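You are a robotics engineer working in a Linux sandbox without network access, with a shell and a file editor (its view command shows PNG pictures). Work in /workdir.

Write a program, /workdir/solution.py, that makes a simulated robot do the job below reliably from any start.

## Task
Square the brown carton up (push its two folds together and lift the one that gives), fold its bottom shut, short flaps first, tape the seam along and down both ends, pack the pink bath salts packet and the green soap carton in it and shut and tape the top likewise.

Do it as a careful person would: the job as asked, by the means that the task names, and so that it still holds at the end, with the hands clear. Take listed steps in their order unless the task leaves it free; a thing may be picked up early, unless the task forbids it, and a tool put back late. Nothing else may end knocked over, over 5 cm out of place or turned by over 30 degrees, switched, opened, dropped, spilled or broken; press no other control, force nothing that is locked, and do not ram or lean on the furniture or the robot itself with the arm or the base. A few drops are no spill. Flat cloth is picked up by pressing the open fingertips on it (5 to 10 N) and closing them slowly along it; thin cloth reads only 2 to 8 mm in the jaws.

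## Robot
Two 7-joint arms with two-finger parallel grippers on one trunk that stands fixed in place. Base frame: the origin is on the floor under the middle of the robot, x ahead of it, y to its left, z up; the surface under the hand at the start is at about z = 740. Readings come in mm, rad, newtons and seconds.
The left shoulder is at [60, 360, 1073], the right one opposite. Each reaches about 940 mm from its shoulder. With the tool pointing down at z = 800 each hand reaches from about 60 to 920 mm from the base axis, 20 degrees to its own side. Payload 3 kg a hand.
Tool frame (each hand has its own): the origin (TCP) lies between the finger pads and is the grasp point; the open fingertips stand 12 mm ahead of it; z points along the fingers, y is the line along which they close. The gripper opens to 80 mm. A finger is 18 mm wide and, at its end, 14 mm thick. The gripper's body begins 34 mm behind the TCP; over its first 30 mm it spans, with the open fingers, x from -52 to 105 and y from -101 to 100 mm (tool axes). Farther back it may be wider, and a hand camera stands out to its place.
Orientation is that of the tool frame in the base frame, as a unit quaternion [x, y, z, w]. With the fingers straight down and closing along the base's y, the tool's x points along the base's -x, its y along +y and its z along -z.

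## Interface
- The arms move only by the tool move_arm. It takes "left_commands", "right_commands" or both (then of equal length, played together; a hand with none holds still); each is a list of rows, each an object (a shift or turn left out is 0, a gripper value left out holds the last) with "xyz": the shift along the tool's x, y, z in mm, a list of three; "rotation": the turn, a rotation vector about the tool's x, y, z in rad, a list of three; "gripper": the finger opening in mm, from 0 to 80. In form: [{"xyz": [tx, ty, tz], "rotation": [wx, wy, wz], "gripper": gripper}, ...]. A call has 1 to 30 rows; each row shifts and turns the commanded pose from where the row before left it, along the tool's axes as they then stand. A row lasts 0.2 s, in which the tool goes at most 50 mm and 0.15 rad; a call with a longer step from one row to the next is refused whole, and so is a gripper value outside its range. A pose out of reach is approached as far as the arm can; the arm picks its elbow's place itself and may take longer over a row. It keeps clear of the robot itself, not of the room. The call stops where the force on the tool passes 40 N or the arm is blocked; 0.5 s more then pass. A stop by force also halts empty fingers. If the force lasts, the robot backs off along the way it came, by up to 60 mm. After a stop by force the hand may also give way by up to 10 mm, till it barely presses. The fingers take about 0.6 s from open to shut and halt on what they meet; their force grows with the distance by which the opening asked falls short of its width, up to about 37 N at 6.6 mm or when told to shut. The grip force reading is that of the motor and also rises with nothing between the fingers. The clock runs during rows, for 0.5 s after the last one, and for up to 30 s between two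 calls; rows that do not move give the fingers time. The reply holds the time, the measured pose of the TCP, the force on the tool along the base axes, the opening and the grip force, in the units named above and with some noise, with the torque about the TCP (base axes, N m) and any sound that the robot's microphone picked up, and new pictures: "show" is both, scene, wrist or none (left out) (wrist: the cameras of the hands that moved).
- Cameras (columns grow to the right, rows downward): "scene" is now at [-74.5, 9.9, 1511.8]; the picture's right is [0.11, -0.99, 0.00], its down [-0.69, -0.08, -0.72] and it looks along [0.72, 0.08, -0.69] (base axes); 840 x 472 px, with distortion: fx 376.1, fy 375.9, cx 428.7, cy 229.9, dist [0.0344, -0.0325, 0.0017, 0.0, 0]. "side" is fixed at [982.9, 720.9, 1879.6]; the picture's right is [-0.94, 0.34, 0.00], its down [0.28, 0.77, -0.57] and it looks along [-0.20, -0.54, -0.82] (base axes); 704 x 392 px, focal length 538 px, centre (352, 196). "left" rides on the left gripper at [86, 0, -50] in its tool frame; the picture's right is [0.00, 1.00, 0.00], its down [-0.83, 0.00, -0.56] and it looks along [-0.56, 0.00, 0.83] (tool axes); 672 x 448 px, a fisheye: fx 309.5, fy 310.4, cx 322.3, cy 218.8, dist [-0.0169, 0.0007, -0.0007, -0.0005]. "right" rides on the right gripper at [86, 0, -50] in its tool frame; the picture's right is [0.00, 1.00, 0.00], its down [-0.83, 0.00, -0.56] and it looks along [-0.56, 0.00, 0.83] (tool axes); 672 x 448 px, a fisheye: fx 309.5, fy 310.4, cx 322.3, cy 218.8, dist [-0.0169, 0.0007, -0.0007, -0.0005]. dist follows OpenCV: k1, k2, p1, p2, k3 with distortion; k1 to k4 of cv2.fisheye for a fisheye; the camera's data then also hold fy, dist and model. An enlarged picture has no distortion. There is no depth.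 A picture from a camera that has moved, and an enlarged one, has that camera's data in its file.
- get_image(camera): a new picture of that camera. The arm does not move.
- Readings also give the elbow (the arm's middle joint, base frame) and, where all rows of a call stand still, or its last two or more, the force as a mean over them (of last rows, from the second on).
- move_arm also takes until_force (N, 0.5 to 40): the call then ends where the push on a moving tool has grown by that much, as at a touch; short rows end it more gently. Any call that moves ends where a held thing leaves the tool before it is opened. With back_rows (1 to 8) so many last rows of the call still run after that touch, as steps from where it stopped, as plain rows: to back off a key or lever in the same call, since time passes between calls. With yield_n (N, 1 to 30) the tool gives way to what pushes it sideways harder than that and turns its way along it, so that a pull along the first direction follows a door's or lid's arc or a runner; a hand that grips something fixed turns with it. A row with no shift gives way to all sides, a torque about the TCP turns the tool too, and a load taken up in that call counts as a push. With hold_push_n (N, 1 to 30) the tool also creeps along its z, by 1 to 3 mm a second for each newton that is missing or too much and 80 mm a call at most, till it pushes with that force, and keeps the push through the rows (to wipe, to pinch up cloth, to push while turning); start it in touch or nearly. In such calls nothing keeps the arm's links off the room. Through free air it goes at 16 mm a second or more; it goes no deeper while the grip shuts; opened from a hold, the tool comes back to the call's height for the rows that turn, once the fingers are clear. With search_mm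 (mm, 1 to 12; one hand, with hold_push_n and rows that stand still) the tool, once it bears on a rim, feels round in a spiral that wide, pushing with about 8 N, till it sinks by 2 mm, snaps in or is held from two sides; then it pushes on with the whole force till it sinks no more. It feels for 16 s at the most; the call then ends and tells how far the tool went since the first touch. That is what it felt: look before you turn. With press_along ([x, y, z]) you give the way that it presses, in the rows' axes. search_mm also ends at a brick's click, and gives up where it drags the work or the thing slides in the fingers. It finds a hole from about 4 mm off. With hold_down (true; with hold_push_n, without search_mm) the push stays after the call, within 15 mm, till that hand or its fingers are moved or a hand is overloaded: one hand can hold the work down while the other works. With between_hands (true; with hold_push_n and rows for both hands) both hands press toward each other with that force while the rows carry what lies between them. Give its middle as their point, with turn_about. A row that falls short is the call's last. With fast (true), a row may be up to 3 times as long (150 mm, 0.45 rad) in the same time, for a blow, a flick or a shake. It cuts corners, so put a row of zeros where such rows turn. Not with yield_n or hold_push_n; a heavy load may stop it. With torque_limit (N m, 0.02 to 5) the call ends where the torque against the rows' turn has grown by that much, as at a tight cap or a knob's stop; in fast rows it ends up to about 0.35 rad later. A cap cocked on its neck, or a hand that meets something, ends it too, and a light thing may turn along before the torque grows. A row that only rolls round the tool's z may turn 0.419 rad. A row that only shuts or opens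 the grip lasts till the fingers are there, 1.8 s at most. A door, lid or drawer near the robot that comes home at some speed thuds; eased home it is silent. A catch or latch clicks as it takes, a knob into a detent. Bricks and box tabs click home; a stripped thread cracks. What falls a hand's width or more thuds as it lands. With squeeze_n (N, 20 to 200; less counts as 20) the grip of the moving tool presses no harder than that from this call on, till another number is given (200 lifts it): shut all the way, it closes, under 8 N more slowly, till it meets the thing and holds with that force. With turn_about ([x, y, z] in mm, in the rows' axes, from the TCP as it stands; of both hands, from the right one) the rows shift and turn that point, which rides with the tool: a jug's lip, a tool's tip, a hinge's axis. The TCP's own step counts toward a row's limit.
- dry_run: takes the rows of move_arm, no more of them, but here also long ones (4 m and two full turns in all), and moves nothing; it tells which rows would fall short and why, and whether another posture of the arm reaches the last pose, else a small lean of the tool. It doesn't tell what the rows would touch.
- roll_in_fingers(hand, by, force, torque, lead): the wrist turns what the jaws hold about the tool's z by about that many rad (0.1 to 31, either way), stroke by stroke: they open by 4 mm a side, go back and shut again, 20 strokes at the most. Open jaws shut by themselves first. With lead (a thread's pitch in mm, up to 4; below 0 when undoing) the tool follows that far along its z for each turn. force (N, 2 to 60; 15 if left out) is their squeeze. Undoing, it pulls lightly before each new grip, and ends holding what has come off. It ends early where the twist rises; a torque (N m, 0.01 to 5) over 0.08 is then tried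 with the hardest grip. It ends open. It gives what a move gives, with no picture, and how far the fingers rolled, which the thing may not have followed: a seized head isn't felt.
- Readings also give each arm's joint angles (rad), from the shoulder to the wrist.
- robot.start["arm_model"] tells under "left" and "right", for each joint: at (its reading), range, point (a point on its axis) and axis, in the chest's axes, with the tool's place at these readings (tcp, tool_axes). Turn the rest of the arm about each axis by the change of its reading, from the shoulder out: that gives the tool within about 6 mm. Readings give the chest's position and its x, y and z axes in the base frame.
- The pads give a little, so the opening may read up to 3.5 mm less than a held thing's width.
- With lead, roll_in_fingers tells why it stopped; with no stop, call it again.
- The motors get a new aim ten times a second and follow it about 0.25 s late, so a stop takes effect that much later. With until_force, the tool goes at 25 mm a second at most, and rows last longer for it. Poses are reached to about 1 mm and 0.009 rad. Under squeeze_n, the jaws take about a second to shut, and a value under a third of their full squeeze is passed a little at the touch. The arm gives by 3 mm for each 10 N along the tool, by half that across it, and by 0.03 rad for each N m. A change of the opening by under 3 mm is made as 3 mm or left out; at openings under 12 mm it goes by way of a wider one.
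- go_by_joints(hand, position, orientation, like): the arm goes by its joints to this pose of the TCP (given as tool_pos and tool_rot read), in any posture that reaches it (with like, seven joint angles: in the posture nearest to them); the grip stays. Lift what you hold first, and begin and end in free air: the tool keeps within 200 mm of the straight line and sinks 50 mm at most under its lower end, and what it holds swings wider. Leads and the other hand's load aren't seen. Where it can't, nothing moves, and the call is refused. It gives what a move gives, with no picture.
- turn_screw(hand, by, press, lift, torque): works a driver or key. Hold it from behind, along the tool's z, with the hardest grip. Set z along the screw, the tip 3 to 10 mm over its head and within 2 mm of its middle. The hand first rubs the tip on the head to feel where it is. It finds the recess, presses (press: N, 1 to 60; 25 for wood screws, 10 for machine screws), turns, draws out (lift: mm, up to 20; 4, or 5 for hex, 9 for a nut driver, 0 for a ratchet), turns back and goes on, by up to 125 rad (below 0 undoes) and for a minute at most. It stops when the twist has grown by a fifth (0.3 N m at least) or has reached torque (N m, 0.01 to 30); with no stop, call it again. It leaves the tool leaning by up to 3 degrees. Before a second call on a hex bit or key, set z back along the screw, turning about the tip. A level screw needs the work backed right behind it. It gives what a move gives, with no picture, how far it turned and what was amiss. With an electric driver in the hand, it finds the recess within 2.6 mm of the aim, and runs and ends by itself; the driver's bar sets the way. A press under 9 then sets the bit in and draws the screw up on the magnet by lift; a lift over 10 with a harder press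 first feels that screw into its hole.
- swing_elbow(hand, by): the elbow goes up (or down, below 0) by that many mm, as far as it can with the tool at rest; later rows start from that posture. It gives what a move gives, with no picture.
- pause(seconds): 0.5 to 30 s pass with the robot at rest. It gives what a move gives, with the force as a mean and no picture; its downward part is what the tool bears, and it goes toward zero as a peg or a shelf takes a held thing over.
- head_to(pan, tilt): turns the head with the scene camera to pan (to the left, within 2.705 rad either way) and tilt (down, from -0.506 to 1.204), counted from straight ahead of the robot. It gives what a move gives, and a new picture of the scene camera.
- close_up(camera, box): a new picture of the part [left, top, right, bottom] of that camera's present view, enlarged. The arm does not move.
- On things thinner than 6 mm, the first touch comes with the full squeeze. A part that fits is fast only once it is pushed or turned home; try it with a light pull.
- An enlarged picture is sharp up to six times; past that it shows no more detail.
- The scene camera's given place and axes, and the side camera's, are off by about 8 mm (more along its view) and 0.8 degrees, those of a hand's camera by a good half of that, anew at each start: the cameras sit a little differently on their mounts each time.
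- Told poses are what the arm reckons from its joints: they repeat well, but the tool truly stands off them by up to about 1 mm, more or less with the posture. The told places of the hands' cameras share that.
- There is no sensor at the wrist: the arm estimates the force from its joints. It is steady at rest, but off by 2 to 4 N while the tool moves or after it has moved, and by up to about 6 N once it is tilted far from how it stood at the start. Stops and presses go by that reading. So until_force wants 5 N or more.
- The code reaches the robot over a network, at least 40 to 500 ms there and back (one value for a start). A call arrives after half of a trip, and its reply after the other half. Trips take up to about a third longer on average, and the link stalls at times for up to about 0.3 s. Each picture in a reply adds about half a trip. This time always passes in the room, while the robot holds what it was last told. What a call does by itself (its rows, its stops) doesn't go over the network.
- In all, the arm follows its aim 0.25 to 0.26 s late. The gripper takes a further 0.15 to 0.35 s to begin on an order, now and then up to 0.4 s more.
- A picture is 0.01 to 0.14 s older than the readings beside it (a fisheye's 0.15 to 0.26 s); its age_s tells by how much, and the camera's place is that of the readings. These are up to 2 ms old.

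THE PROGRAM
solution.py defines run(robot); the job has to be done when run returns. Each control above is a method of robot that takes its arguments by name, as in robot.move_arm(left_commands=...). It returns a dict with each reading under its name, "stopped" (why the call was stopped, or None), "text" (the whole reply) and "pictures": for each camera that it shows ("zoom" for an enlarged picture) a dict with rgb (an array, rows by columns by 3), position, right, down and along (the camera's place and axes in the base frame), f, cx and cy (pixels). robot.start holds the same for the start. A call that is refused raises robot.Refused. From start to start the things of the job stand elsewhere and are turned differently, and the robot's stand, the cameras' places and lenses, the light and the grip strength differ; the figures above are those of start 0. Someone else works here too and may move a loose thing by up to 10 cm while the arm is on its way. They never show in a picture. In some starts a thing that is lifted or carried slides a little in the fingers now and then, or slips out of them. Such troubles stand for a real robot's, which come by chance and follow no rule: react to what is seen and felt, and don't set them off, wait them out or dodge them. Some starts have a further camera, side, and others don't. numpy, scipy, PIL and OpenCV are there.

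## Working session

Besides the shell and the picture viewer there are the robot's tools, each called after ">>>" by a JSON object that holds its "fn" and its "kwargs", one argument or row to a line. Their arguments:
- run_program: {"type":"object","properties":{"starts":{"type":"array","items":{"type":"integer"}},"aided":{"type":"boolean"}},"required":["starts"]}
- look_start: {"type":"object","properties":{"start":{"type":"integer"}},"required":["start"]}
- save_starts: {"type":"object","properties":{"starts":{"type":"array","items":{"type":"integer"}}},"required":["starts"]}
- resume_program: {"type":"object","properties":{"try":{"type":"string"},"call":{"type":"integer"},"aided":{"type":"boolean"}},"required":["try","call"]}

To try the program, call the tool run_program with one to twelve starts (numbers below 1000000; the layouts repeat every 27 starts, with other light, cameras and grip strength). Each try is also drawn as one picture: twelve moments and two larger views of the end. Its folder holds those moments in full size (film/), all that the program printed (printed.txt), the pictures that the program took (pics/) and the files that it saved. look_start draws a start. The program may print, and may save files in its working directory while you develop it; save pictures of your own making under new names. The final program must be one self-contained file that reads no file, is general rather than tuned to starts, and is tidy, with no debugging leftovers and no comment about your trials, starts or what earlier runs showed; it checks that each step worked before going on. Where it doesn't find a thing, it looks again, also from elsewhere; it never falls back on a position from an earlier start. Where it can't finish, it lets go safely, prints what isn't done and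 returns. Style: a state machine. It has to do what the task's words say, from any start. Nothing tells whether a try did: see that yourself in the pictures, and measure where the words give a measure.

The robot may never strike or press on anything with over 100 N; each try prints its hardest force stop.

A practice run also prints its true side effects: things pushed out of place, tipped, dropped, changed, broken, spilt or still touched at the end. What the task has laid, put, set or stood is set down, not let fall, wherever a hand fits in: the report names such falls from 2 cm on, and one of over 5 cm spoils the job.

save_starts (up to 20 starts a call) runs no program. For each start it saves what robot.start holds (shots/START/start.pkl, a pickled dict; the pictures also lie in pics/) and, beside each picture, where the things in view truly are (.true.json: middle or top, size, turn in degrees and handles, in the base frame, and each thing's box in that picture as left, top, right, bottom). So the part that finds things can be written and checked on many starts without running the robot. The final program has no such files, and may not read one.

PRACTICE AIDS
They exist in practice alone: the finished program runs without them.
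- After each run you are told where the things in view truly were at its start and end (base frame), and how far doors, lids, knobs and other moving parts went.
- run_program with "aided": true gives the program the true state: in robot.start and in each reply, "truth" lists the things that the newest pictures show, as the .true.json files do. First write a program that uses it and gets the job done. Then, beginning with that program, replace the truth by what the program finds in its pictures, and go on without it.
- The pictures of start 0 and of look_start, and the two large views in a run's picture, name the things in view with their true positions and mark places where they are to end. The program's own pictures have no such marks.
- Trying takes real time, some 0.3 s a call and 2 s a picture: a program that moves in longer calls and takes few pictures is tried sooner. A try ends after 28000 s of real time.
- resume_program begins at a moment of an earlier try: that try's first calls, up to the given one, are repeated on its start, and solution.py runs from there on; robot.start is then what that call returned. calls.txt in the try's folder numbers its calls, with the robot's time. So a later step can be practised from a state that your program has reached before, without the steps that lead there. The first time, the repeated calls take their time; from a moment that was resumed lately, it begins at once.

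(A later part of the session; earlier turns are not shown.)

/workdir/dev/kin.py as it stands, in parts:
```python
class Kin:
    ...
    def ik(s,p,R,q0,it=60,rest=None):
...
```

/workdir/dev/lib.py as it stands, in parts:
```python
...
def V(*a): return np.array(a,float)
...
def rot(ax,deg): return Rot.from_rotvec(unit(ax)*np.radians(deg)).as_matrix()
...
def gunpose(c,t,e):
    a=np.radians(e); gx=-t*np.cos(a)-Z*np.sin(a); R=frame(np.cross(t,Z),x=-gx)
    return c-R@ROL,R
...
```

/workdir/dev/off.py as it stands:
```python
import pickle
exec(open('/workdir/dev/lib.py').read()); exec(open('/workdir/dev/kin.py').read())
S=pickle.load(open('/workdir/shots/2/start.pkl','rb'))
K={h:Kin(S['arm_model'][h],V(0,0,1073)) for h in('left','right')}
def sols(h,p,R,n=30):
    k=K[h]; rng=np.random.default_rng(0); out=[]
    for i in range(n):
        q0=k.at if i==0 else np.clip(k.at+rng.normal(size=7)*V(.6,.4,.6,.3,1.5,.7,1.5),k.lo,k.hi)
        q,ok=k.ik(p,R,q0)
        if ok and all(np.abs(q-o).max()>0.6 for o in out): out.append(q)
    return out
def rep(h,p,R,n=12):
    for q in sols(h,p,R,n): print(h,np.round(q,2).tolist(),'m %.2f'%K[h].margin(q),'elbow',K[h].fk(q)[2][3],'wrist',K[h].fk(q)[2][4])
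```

View /workdir/shots/24/pics/000_side.png

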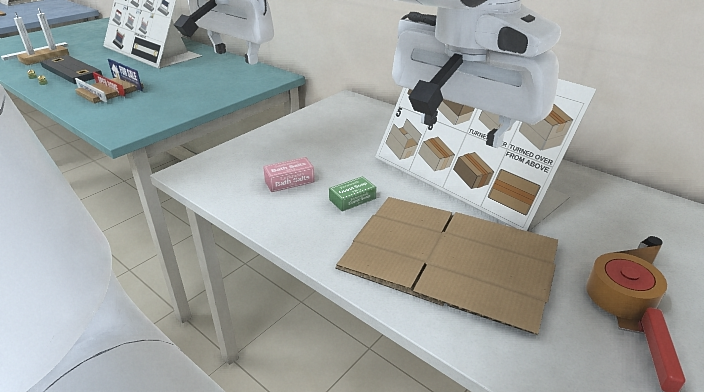

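```bash
cd /workdir; cat dev/e4.py; cat runs/011_start2/printed.txt | cut -c1-170 | tail -12; cat runs/012_start2/printed.txt runs/013_start2/printed.txt runs/014_start2/printed.txt| cut -c1-170 | head -40; sed -n '33,42p' runs/011_start2/calls.txt
```

```text
def run(robot):
    b=Bot(robot)
    t=b.truth['brown carton']; C=V(*t['centre']); C[2]=740; ex=rot(Z,t['yaw'])@X; eu=np.cross(Z,ex)
    def st(k):
        b.show(k,''); b.zoom_at('scene',C+ex*60+Z*70,170); b.state()
    square(b,C-105*ex,ex,dbg=st)
    b.go(left=(V(560,200,1000),DOWN),right=(V(560,-480,1000),DOWN))
    st('free')
    print(b.truth['brown carton back bottom flap'])
5 L703,-64,770 F1,8,-3 o50 R705,-311,901 F-1,-7,5 o50 C 704,-186,754 y-90 t7 in 659,-195,830 wall 93 87 b:-0 -0 0 -0 t:-0 - 0 -0
15 L703,-71,806 F2,0,-2 o50 R704,-311,897 F-1,-0,-0 o50 C 704,-187,773 y-89 t17 in 659,-209,845 wall 103 77 b:-0 -0 0 0 t:-0 - 0 -0
25 L704,-81,839 F1,2,-3 o50 R704,-314,899 F-2,-0,-2 o50 C 705,-191,792 y-90 t26 in 660,-224,860 wall 110 70 b:-0 -0 0 0 t:-0 -0 0 0
35 L704,-99,871 F2,2,-2 o50 R704,-315,899 F-1,-3,-2 o50 C 705,-199,808 y-90 t36 in 659,-244,870 wall 119 61 b:-0 -0 0 0 t:-0 -0 0 0
45 L704,-123,899 F1,2,-1 o50 R704,-315,898 F-2,-1,-0 o50 C 705,-211,822 y-90 t46 in 659,-266,875 wall 130 50 b:-0 -0 0 0 t:-0 -0 0 0
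55 L707,-146,924 F0,12,0 o50 R704,-321,895 F-0,-11,-3 o50 C 707,-216,833 y-90 t58 in 662,-281,873 wall 135 45 b:-0 -0 0 0 t:-0 -0 0 0
45 L702,-127,898 F1,-0,-1 o50 R704,-310,899 F-1,-4,0 o50 C 703,-213,819 y-90 t48 in 659,-270,870 wall 134 46 b:-0 -0 0 0 t:-0 -0 0 0
30 L704,-90,855 F0,-0,0 o50 R704,-315,899 F-1,-0,-2 o50 C 704,-194,797 y-90 t32 in 659,-235,862 wall 115 65 b:-0 -0 0 0 t:-0 -0 0 0
15 L704,-69,806 F0,-1,-0 o50 R704,-312,900 F-2,-1,-1 o50 C 704,-185,772 y-90 t17 in 659,-207,846 wall 101 79 b:-0 -0 0 0 t:-0 -0 0 0
5 L704,-62,772 F1,-0,-0 o50 R703,-312,902 F-1,0,-2 o50 C 703,-192,742 y-91 t0 in 659,-192,818 wall 89 91 b:-0 -0 0 0 t:-0 -0? 0 0
STOP row 3 (left hand): the force on the tool passed its limit a
near L706,-50,915 F0,-2,5 o40 R699,-343,891 F-0,-5,2 o40
STOP row 8 (left hand): the force on the tool passed its limit a
squeeze L705,-70,911 F-0,-2,6 o40 R702,-326,880 F2,-4,4 o40 C 717,-152,742 y-99 t0 in None wall 77 103 b:-0 0 1 2 t:-0 -0 0 0
turned L660,-83,929 F1,0,-0 o40 R660,-317,931 F2,-4,5 o40 C 717,-152,742 y-99 t0 in None wall 76 104 b:-0 0 1 2 t:-0 -0 0 0
STOP row 5 (left hand): the force on the tool passed its limit a
down L659,-93,916 F0,1,4 o35 R661,-318,900 F2,-5,6 o40 C 720,-141,742 y-99 t0 in None wall 66 114 b:1 0 0 1 t:-0 -0 0 0
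[0.1 0.9 0.4 1.6 1.7 1.1 1.8] [-0.4  0.8  0.1  1.7  1.3  1.7  1.8]
STOP row 7 (left hand): the force on the tool passed its limit a
free L660,-27,1065 F-0,-1,-1 o32 R659,-374,1064 F2,-1,4 o40 C 722,-116,742 y-105 t0 in None wall 59 121 b:1 -1 0 1 t:-0 -0 0 0
{'name': 'brown carton back wall', 'centre': [703.0, -190.0, 874.0], 'moves': 'turns', 'axis': [-0.97, 0.25, 0.0], 'pivot': [676.0, -291.0, 872.0], 'now': 120.8, 'shut_op
near L706,-11,975 F-0,1,2 o40 R697,-376,981 F1,-2,-0 o40
squeeze L706,-13,971 F0,-0,2 o40 R697,-375,981 F-1,-2,-1 o40 C 703,-192,742 y-91 t0 in None wall 89 91 b:-0 -0 0 0 t:-0 -0 0 0
turned L706,-14,956 F0,0,1 o40 R698,-380,977 F-0,0,2 o40 C 703,-192,742 y-91 t0 in None wall 89 91 b:-0 -0 0 0 t:-0 -0 0 0
down L703,-17,953 F-1,2,1 o40 R698,-380,977 F-1,-1,-0 o40 C 703,-192,742 y-91 t0 in None wall 89 91 b:-0 -0 0 0 t:-0 -0 0 0
[-0.1  1.1  0.7  1.1  0.5  1.3  0.2] [-0.   1.1 -0.   0.5  0.   2.2 -0.6]
free L699,-19,956 F2,-1,-1 o40 R694,-380,977 F0,-3,-1 o40 C 703,-192,742 y-91 t0 in None wall 89 91 b:-0 -0 0 0 t:-0 -0 0 0
near L705,-41,862 F0,0,1 o40 R700,-343,861 F1,-4,3 o40
squeeze L707,-70,861 F-1,7,0 o40 R701,-313,862 F1,-12,2 o40 C 704,-191,742 y-91 t0 in None wall 90 90 b:-0 -0 0 0 t:-0 -0 0 0
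turned L662,-79,931 F2,14,-2 o40 R660,-322,932 F0,-18,5 o40 C 541,-200,932 y-91 t90 in 618,-201,976 wall 90 90 b:-0 -0 0 0 t:-0 -0 0 0
down L661,-78,866 F1,22,-1 o40 R661,-321,868 F0,-24,9 o40 C 541,-199,867 y-90 t90 in 618,-199,911 wall 90 90 b:-0 -0 0 0 t:-0 -0 -0 0
[-0.2  1.2  0.8  1.6  1.3  0.8  1.8] [-0.2  0.9 -0.1  1.7  1.4  1.8  1.8]
free L660,-28,1065 F-0,-0,-2 o40 R660,-372,1065 F1,-4,4 o40 C 538,-198,866 y-89 t90 in 614,-197,911 wall 88 92 b:-0 -0 0 0 t:-0 -0 0 0
33 47.4 s close_up
34 50.4 s move_arm
35 50.8 s close_up
36 53.6 s move_arm
37 54.0 s close_up
38 56.3 s move_arm
39 56.7 s close_up
```

```bash
cd /workdir; cat > dev/t1.py <<'E'
exec(open('/workdir/dev/off.py').read())
k=K['right']
for dd in (60,70,80):
  print('d',dd)
  for top in (919,845):
    for y in (-160,-60):
        o=[]
        for x in (590,620,650,690,720):
            C=V(x,y,top); d=rot(Z,dd)@X; t=np.cross(Z,d); q=V(-0.2,1.0,0.2,1.2,1.6,1.1,0.8); m=9; w=''
            for s,z,e in ((-140,-50,90),(-110,10,90),(-70,10,90),(0,10,65),(40,9,45),(70,9,20),(102,7,0),(118,-30,0),(118,-70,15),(120,-70,35),(122,-70,55)):
                q,ok=k.ik(*gunpose(C+t*s+Z*z,t,e),q); mm=np.minimum(q-k.lo,k.hi-q)
                if not ok: m=-1;w='s%d'%s
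                elif mm.min()<m: m=mm.min(); w='j%d s%d'%(mm.argmin()+1,s)
            o.append('%d: %.2f %s'%(x,m,w))
        print(top,y,' | '.join(o))
E
python3 dev/t1.py
```

```text
d 60
919 -160 590: -1.00 s118 | 620: 0.08 j5 s102 | 650: 0.16 j5 s102 | 690: 0.25 j5 s102 | 720: 0.31 j5 s102
919 -60 590: -1.00 s102 | 620: 0.02 j5 s102 | 650: 0.02 j5 s102 | 690: 0.07 j5 s102 | 720: 0.12 j5 s102
845 -160 590: 0.17 j4 s70 | 620: 0.25 j4 s70 | 650: 0.30 j5 s102 | 690: 0.35 j5 s102 | 720: 0.38 j5 s102
845 -60 590: 0.02 j5 s70 | 620: 0.07 j5 s102 | 650: 0.11 j5 s102 | 690: 0.17 j5 s102 | 720: 0.21 j5 s102
d 70
919 -160 590: -1.00 s118 | 620: 0.07 j4 s102 | 650: 0.15 j4 s102 | 690: 0.27 j4 s102 | 720: 0.35 j4 s102
919 -60 590: 0.11 j5 s102 | 620: 0.20 j5 s102 | 650: 0.28 j5 s102 | 690: 0.36 j5 s118 | 720: 0.42 j5 s118
845 -160 590: 0.11 j4 s102 | 620: 0.18 j4 s102 | 650: 0.26 j4 s102 | 690: 0.36 j4 s102 | 720: 0.44 j4 s102
845 -60 590: 0.29 j4 s70 | 620: 0.33 j5 s102 | 650: 0.38 j5 s102 | 690: 0.44 j5 s102 | 720: 0.48 j5 s102
d 80
919 -160 590: -1.00 s118 | 620: 0.06 j4 s102 | 650: 0.15 j4 s102 | 690: 0.26 j4 s102 | 720: 0.35 j4 s118
919 -60 590: 0.12 j4 s102 | 620: 0.19 j4 s102 | 650: 0.27 j4 s102 | 690: 0.37 j4 s102 | 720: 0.45 j4 s118
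845 -160 590: 0.11 j4 s102 | 620: 0.18 j4 s102 | 650: 0.25 j4 s102 | 690: 0.36 j4 s102 | 720: 0.37 j2 s-140
845 -60 590: 0.22 j4 s102 | 620: 0.29 j4 s102 | 650: 0.36 j4 s102 | 690: 0.46 j4 s102 | 720: -1.00 s122
```

```bash
cd /workdir/dev; cat > p1_base.py <<'E'
"""Square a flat carton up, tape its bottom, pack two packets in it and tape its top.

Lengths are in mm and angles in degrees unless said otherwise; places are in the base frame.
"""
from dataclasses import dataclass, replace

import cv2
import numpy as np
from scipy.spatial.transform import Rotation

# ---------------------------------------------------------------- measures

TABLE = 740.0
BOARD = 3.5                         # thickness of the cardboard
LENGTH, WIDTH, HEIGHT = 210.0, 150.0, 101.0     # the carton, inside its creases
LONG_FLAP, SHORT_FLAP = 75.0, 68.0
END = LENGTH / 2 + BOARD            # middle of the carton to the outside of an end wall
SIDE = WIDTH / 2 + BOARD            # ... and of a long wall
PACKETS = {'pink': (105.0, 52.0, 42.0), 'green': (90.0, 54.0, 32.0)}

# The tape gun's frame: x to its nose, z up while it lies on its side plate.
GUN_MIDDLE = 29.0                   # height of that frame's origin over the table
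GUN_GRASP = np.array([-40.0, -16.5, -3.0])
GUN_ROLLER = np.array([141.0, -51.0, 0.0])
ROLLER_RADIUS = 12.0
BLADE = np.array([-11.0, 25.0])     # from the roller's axis

X, Y, Z = np.eye(3)
HANDS = ('left', 'right')
FINGERTIP = 12.0                    # ahead of the tool's origin

# Headings of the carton's seam: across the robot for the short flaps and for packing,
# nearly straight ahead for the long flaps and for taping.
ACROSS, AHEAD = -90.0, -20.0

# Arm postures without the last joint: hand from above, and hand from the side.
FROM_ABOVE = {'left': (0.3, 0.2, 0.0, 2.0, 0.0, 1.0), 'right': (0.2, 0.3, 0.0, 1.9, 0.0, 0.9)}
FROM_SIDE = {'left': (0.1, 0.9, 0.3, 1.7, 1.8, 1.2), 'right': (-0.2, 0.8, 0.0, 1.9, 1.4, 1.7)}


class Trouble(Exception):
    """A step did not go as it should."""


# ---------------------------------------------------------------- geometry

def vec(*values):
    return np.array(values, float)


def unit(v):
    return v / np.linalg.norm(v)


def cos(degrees):
    return np.cos(np.radians(degrees))


def sin(degrees):
    return np.sin(np.radians(degrees))


def heading(degrees):
    return vec(cos(degrees), sin(degrees), 0)


def bearing(v):
    return np.degrees(np.arctan2(v[1], v[0]))


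def wrap(degrees, period=360):
    return (degrees + period / 2) % period - period / 2


def rot(axis, degrees):
    return Rotation.from_rotvec(unit(axis) * np.radians(degrees)).as_matrix()


def frame(z, x):
    """Tool axes with the fingers along z and the camera toward x."""
    z = unit(z)
    x = unit(x - z * (x @ z))
    return np.column_stack([x, np.cross(z, x), z])


def pitched(toward, pitch, camera_up=True):
    """Tool axes pointing in a level direction, dipped by pitch, the fingers side by side."""
    up = Z * cos(pitch) + toward * sin(pitch)
    return frame(toward * cos(pitch) - Z * sin(pitch), up if camera_up else -up)


def touching(point, axes, part):
    """The pose with these axes that puts a part of the tool at a point."""
    return point - axes @ part, axes


def shifted(pose, by):
    return pose[0] + by, pose[1]


@dataclass(frozen=True)
class Thing:
    """Something on the table: its middle and the heading of its long axis."""
    x: float
    y: float
    yaw: float

    @property
    def along(self):
        return heading(self.yaw)

    @property
    def across(self):
        return heading(self.yaw + 90)

    def at(self, along=0.0, across=0.0, z=TABLE):
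        return vec(self.x, self.y, z) + self.along * along + self.across * across

    def apart(self, other):
        return np.hypot(self.x - other.x, self.y - other.y)


# ---------------------------------------------------------------- arms

class Kinematics:
    """One arm, from the joint axes that the robot tells."""

    def __init__(self, model, chest, chest_axes):
        self.zero = vec(*model['at'])
        self.low, self.high = np.array(model['range']).T
        self.points = np.array(model['point']) @ chest_axes + chest
        self.axes = np.array([unit(vec(*a)) for a in model['axis']]) @ chest_axes
        self.tcp = vec(*model['tcp']) @ chest_axes + chest
        self.tool = Rotation.from_matrix((np.array(model['tool_axes']) @ chest_axes).T).as_matrix()

    def forward(self, q):
        """The tool's place and axes, and each joint's place and axis."""
        turn, shift, points, axes = np.eye(3), np.zeros(3), [], []
        joints = Rotation.from_rotvec(self.axes * (q - self.zero)[:, None]).as_matrix()
        for joint, point, axis in zip(joints, self.points, self.axes):
            points.append(turn @ point + shift)
            axes.append(turn @ axis)
            shift = shift + turn @ (point - joint @ point)
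            turn = turn @ joint
        return turn @ self.tcp + shift, turn @ self.tool, np.array(points), np.array(axes)

    def inverse(self, pose, q):
        """Joint angles near q that reach the pose, or None."""
        for i in range(60):
            place, turn, points, axes = self.forward(q)
            error = np.r_[(pose[0] - place) / 300, Rotation.from_matrix(pose[1] @ turn.T).as_rotvec()]
            if np.linalg.norm(error) < 1e-3 and i >= 8:
                break
            jacobian = np.vstack([np.cross(axes, place - points).T / 300, axes.T])
            step = jacobian.T @ np.linalg.solve(jacobian @ jacobian.T + 1e-3 * np.eye(6), error)
            if i < 50:
                inward = 0.02 / (q - self.low + 0.05) ** 2 - 0.02 / (self.high - q + 0.05) ** 2
                step += (np.eye(7) - np.linalg.pinv(jacobian) @ jacobian) @ np.clip(inward, -0.2, 0.2)
            q = np.clip(q + step * min(1, 0.4 / np.abs(step).max()), self.low + 0.02, self.high - 0.02)
        return q if np.linalg.norm(error) < 5e-3 else None

    def solve(self, pose, posture):
        """Joint angles that reach the pose in about this posture, or None."""
        seeds = [vec(*posture, roll) for roll in np.linspace(self.low[6] + 0.2, self.high[6] - 0.2, 9)]
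        seed = max(seeds, key=lambda q: np.trace(self.forward(q)[1].T @ pose[1]))
        return self.inverse(pose, seed)

    def margin(self, q):
        return -1.0 if q is None else np.minimum(q - self.low, self.high - q).min()


class Arms:
    """Moves the hands through poses (place, axes) given in the base frame."""

    def __init__(self, robot):
        self.robot = robot
        self.readings = robot.start
        self.aims = {}      # the commanded poses, which differ from the measured ones under load
        chest, axes = vec(*robot.start['chest position']), np.array(robot.start['chest axes'], float)
        self.model = {h: Kinematics(robot.start['arm_model'][h], chest, axes) for h in HANDS}

    def call(self, control, **arguments):
        try:
            reply = getattr(self.robot, control)(**arguments)
        except self.robot.Refused as refusal:
            raise Trouble(f'{control} was refused: {refusal}')
        if 'left_tool_pos' in reply:
            self.readings = reply
        return reply

    def pose(self, hand):
        return (vec(*self.readings[hand + '_tool_pos']),
                Rotation.from_quat(self.readings[hand + '_tool_rot']).as_matrix())

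    def joints(self, hand):
        return vec(*self.readings[hand + '_joint angles'])

    def force(self, hand):
        return vec(*self.readings[hand + '_force'])

    def opening(self, hand):
        return self.readings[hand + '_opening']

    def go(self, step=40, turn=0.14, opening=None, rest=0, loaded=False, **options):
        """Moves left= and right= in step through a pose or a list of poses each.

        loaded: go on from the commanded pose, so that a push already made is kept.
        """
        ways = {h: options.pop(h) for h in HANDS if h in options}
        ways = {h: way if isinstance(way, list) else [way] for h, way in ways.items()}
        at = {h: self.aims[h] if loaded and h in self.aims else self.pose(h) for h in ways}
        rows = {h: [] for h in ways}
        for goals in zip(*ways.values()):
            legs = {h: (goal[0] - at[h][0], Rotation.from_matrix(at[h][1].T @ goal[1]).as_rotvec())
                    for h, goal in zip(ways, goals)}
            count = int(np.ceil(max(max(np.linalg.norm(shift) / step, np.linalg.norm(spin) / turn, 1e-6)
                                    for shift, spin in legs.values())))
            for (h, (shift, spin)), goal in zip(legs.items(), goals):
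                axes = at[h][1]
                for _ in range(count):
                    rows[h].append({'xyz': (axes.T @ shift / count).tolist(), 'rotation': (spin / count).tolist()})
                    axes = axes @ Rotation.from_rotvec(spin / count).as_matrix()
                at[h] = goal
        for h in ways:
            rows[h] += [{'xyz': [0, 0, 0]} for _ in range(rest)]
            if opening is not None:
                rows[h][0]['gripper'] = opening
        total = len(next(iter(rows.values())))
        for part in np.array_split(np.arange(total), int(np.ceil(total / 30))):
            reply = self.call('move_arm', **{h + '_commands': [rows[h][i] for i in part] for h in ways}, **options)
            if reply['stopped']:
                self.aims = {}
                raise Trouble('the arm was stopped: ' + reply['stopped'])
        for h in ways:
            self.aims[h] = at[h]
            place, axes = self.pose(h)
            if (np.linalg.norm(place - at[h][0]) > 20
                    or Rotation.from_matrix(axes.T @ at[h][1]).magnitude() > 0.15):
                self.aims = {}
                raise Trouble(f'the {h} hand fell short of its aim')

    def follow(self, poses, **options):
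        """Moves through a list of {hand: pose}."""
        self.go(**{h: [p[h] for p in poses] for h in poses[0]}, **options)

    def swing(self, posture, **options):
        """Moves left= and right= straight through free air, turning the way that the joints allow."""
        goals = {h: options.pop(h) for h in HANDS if h in options}
        ways = {}
        for h, goal in goals.items():
            model, start, place = self.model[h], self.joints(h), self.pose(h)[0]
            end = model.solve(goal, posture[h])
            if end is None:
                raise Trouble(f'the {h} hand cannot reach its aim')
            ways[h] = [(place + (goal[0] - place) * f, model.forward(start + (end - start) * f)[1])
                       for f in (0.2, 0.4, 0.6, 0.8)] + [goal]
        self.go(**ways, **options)

    def raise_hands(self, by, *hands):
        self.go(**{h: shifted(self.pose(h), Z * by) for h in hands})

    def grip(self, hand, opening, squeeze=200):
        self.call('move_arm', **{hand + '_commands': [{'gripper': opening}]}, squeeze_n=squeeze)
        return self.opening(hand)

    def park(self, *hands):
        """Takes hands that are in free air out of the head camera's way."""
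        places = {'left': vec(400, 430, 1100), 'right': vec(400, -560, 1100)}
        goals = {h: (places[h], frame(-Z, -X)) for h in hands or HANDS}
        goals = {h: goal for h, goal in goals.items() if np.linalg.norm(self.pose(h)[0] - goal[0]) > 10}
        if goals:
            self.swing(FROM_ABOVE, **goals)
E
python3 - <<'E'
import pickle
S=pickle.load(open('/workdir/shots/2/start.pkl','rb')); print(list(S.keys())); print(S['chest position'],S['chest axes'],S.get('head pan, tilt')); print({k:v for k,v in S['pictures']['scene'].items() if k!='rgb'})
E
cat ../runs/017_start2/printed.txt | cut -c1-200 | head -8;  cat ../runs/023_start2/printed.txt | cut -c1-200 | head -5; cat ../runs/035_start2/pics/287_zoom.json; python3 -c "
from PIL import Image
for f in('287','270'): print(Image.open('/workdir/runs/035_start2/pics/%s_zoom.png'%f).size)"
```

```text
['stopped', 'text', 'time', 'left_tool_pos', 'left_tool_rot', 'left_force', 'left_wrist_torque', 'left_opening', 'left_grip_force', 'left_joint angles', 'left_elbow', 'right_tool_pos', 'right_tool_rot', 'right_force', 'right_wrist_torque', 'right_opening', 'right_grip_force', 'right_joint angles', 'right_elbow', 'chest position', 'chest axes', 'head pan, tilt', 'pictures', 'arm_model']
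[-0.1, -0.1, 1073.0] [[1.0, 0.0, 0.0], [0.0, 1.0, 0.0], [0.0, 0.0, 1.0]] [-0.035, 0.764]
{'position': array([ -74.2,   -3. , 1511.4]), 'right': array([-0.0341, -0.9994,  0.    ]), 'down': array([-0.6923,  0.0236, -0.7212]), 'along': array([ 0.7208, -0.0246, -0.6927]), 'f': 385.0, 'cx': 428.7, 'cy': 229.9, 'fy': 384.8, 'dist': array([ 0.0344, -0.0325,  0.0017,  0.    ,  0.    ]), 'model': 'radial', 'age_s': 0.019}
grip L450,350,1100 F0,0,-0 o80 R702,-610,769 F1,-1,-0 o22
39.8
STOP row 6 (right hand): the held thing left the tool; the comma
lift L450,350,1100 F0,0,-1 o80 R702,-610,947 F-2,-2,-1 o0
{'name': 'red tape gun', 'centre': [729.0, -607.0, 769.0], 'size': [307.0, 125.0, 58.0], 'yaw': 21.0, 'tilt': 0, 'foot_top_z': [740.0, 798.0], 'handles': [[647.0, -656.0, 769.0]], 'n': 3} [0.36, -0.26
above L450,350,1100 F0,-1,-1 o80 R696,-498,946 F1,-4,4 o0[0.07, -0.07, 0.32] 0.0 ["right joints allow a turn about the tool's z of: [1.745, -4.538]"]
{'name': 'red tape gun', 'centre': [729.0, -607.0, 769.0], 'size': [307.0, 125.0, 58.0], 'yaw': 21.0, 'tilt': 0, 'foot_top_z': [740.0, 798.0], 'handles': [[647.0, -656.0, 769.0]], 'n': 5}
0 L450,350,1100 F0,-1,-1 o80 R697,-500,931 F0,-3,5 o0
NOIK left [ 1.7  1.4 -1.6  1.4  1.5  0.9  2.1]
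SHORT left 61 1.14 [ 1.1  1.2 -1.4  0.9  1.6  1.7  2.1] ['left hand out of reach, approached as far as the arm can: row 10 (row 10: joint 7 at its end (1 is at the shoulder); short by 8.0 mm and 0.087
[ 1.1  1.2 -1.4  0.9  1.6  1.7  2.1]
SHORT left 82 1.11 [ 1.1  1.2 -1.4  1.   1.6  1.7  2.1] ['left hand out of reach, approached as far as the arm can: row 1 (row 1: joint 7 at its end (1 is at the shoulder); short by 7.0 mm and 0.105 r
SHORT left 119 1.09 [ 1.2  1.2 -1.4  1.   1.6  1.7  2.1] ['left hand out of reach, approached as far as the arm can: row 1 (row 1: joint 7 at its end (1 is at the shoulder); short by 4.0 mm and 0.035 
{"position": [-74.2, -3.0, 1511.4], "right": [-0.0341, -0.9994, 0.0], "down": [-0.6923, 0.0236, -0.7212], "along": [0.7208, -0.0246, -0.6927], "f": 1227.9, "cx": 219.9, "cy": 327.6, "age_s": 0.019}(840, 475)
(672, 672)
```

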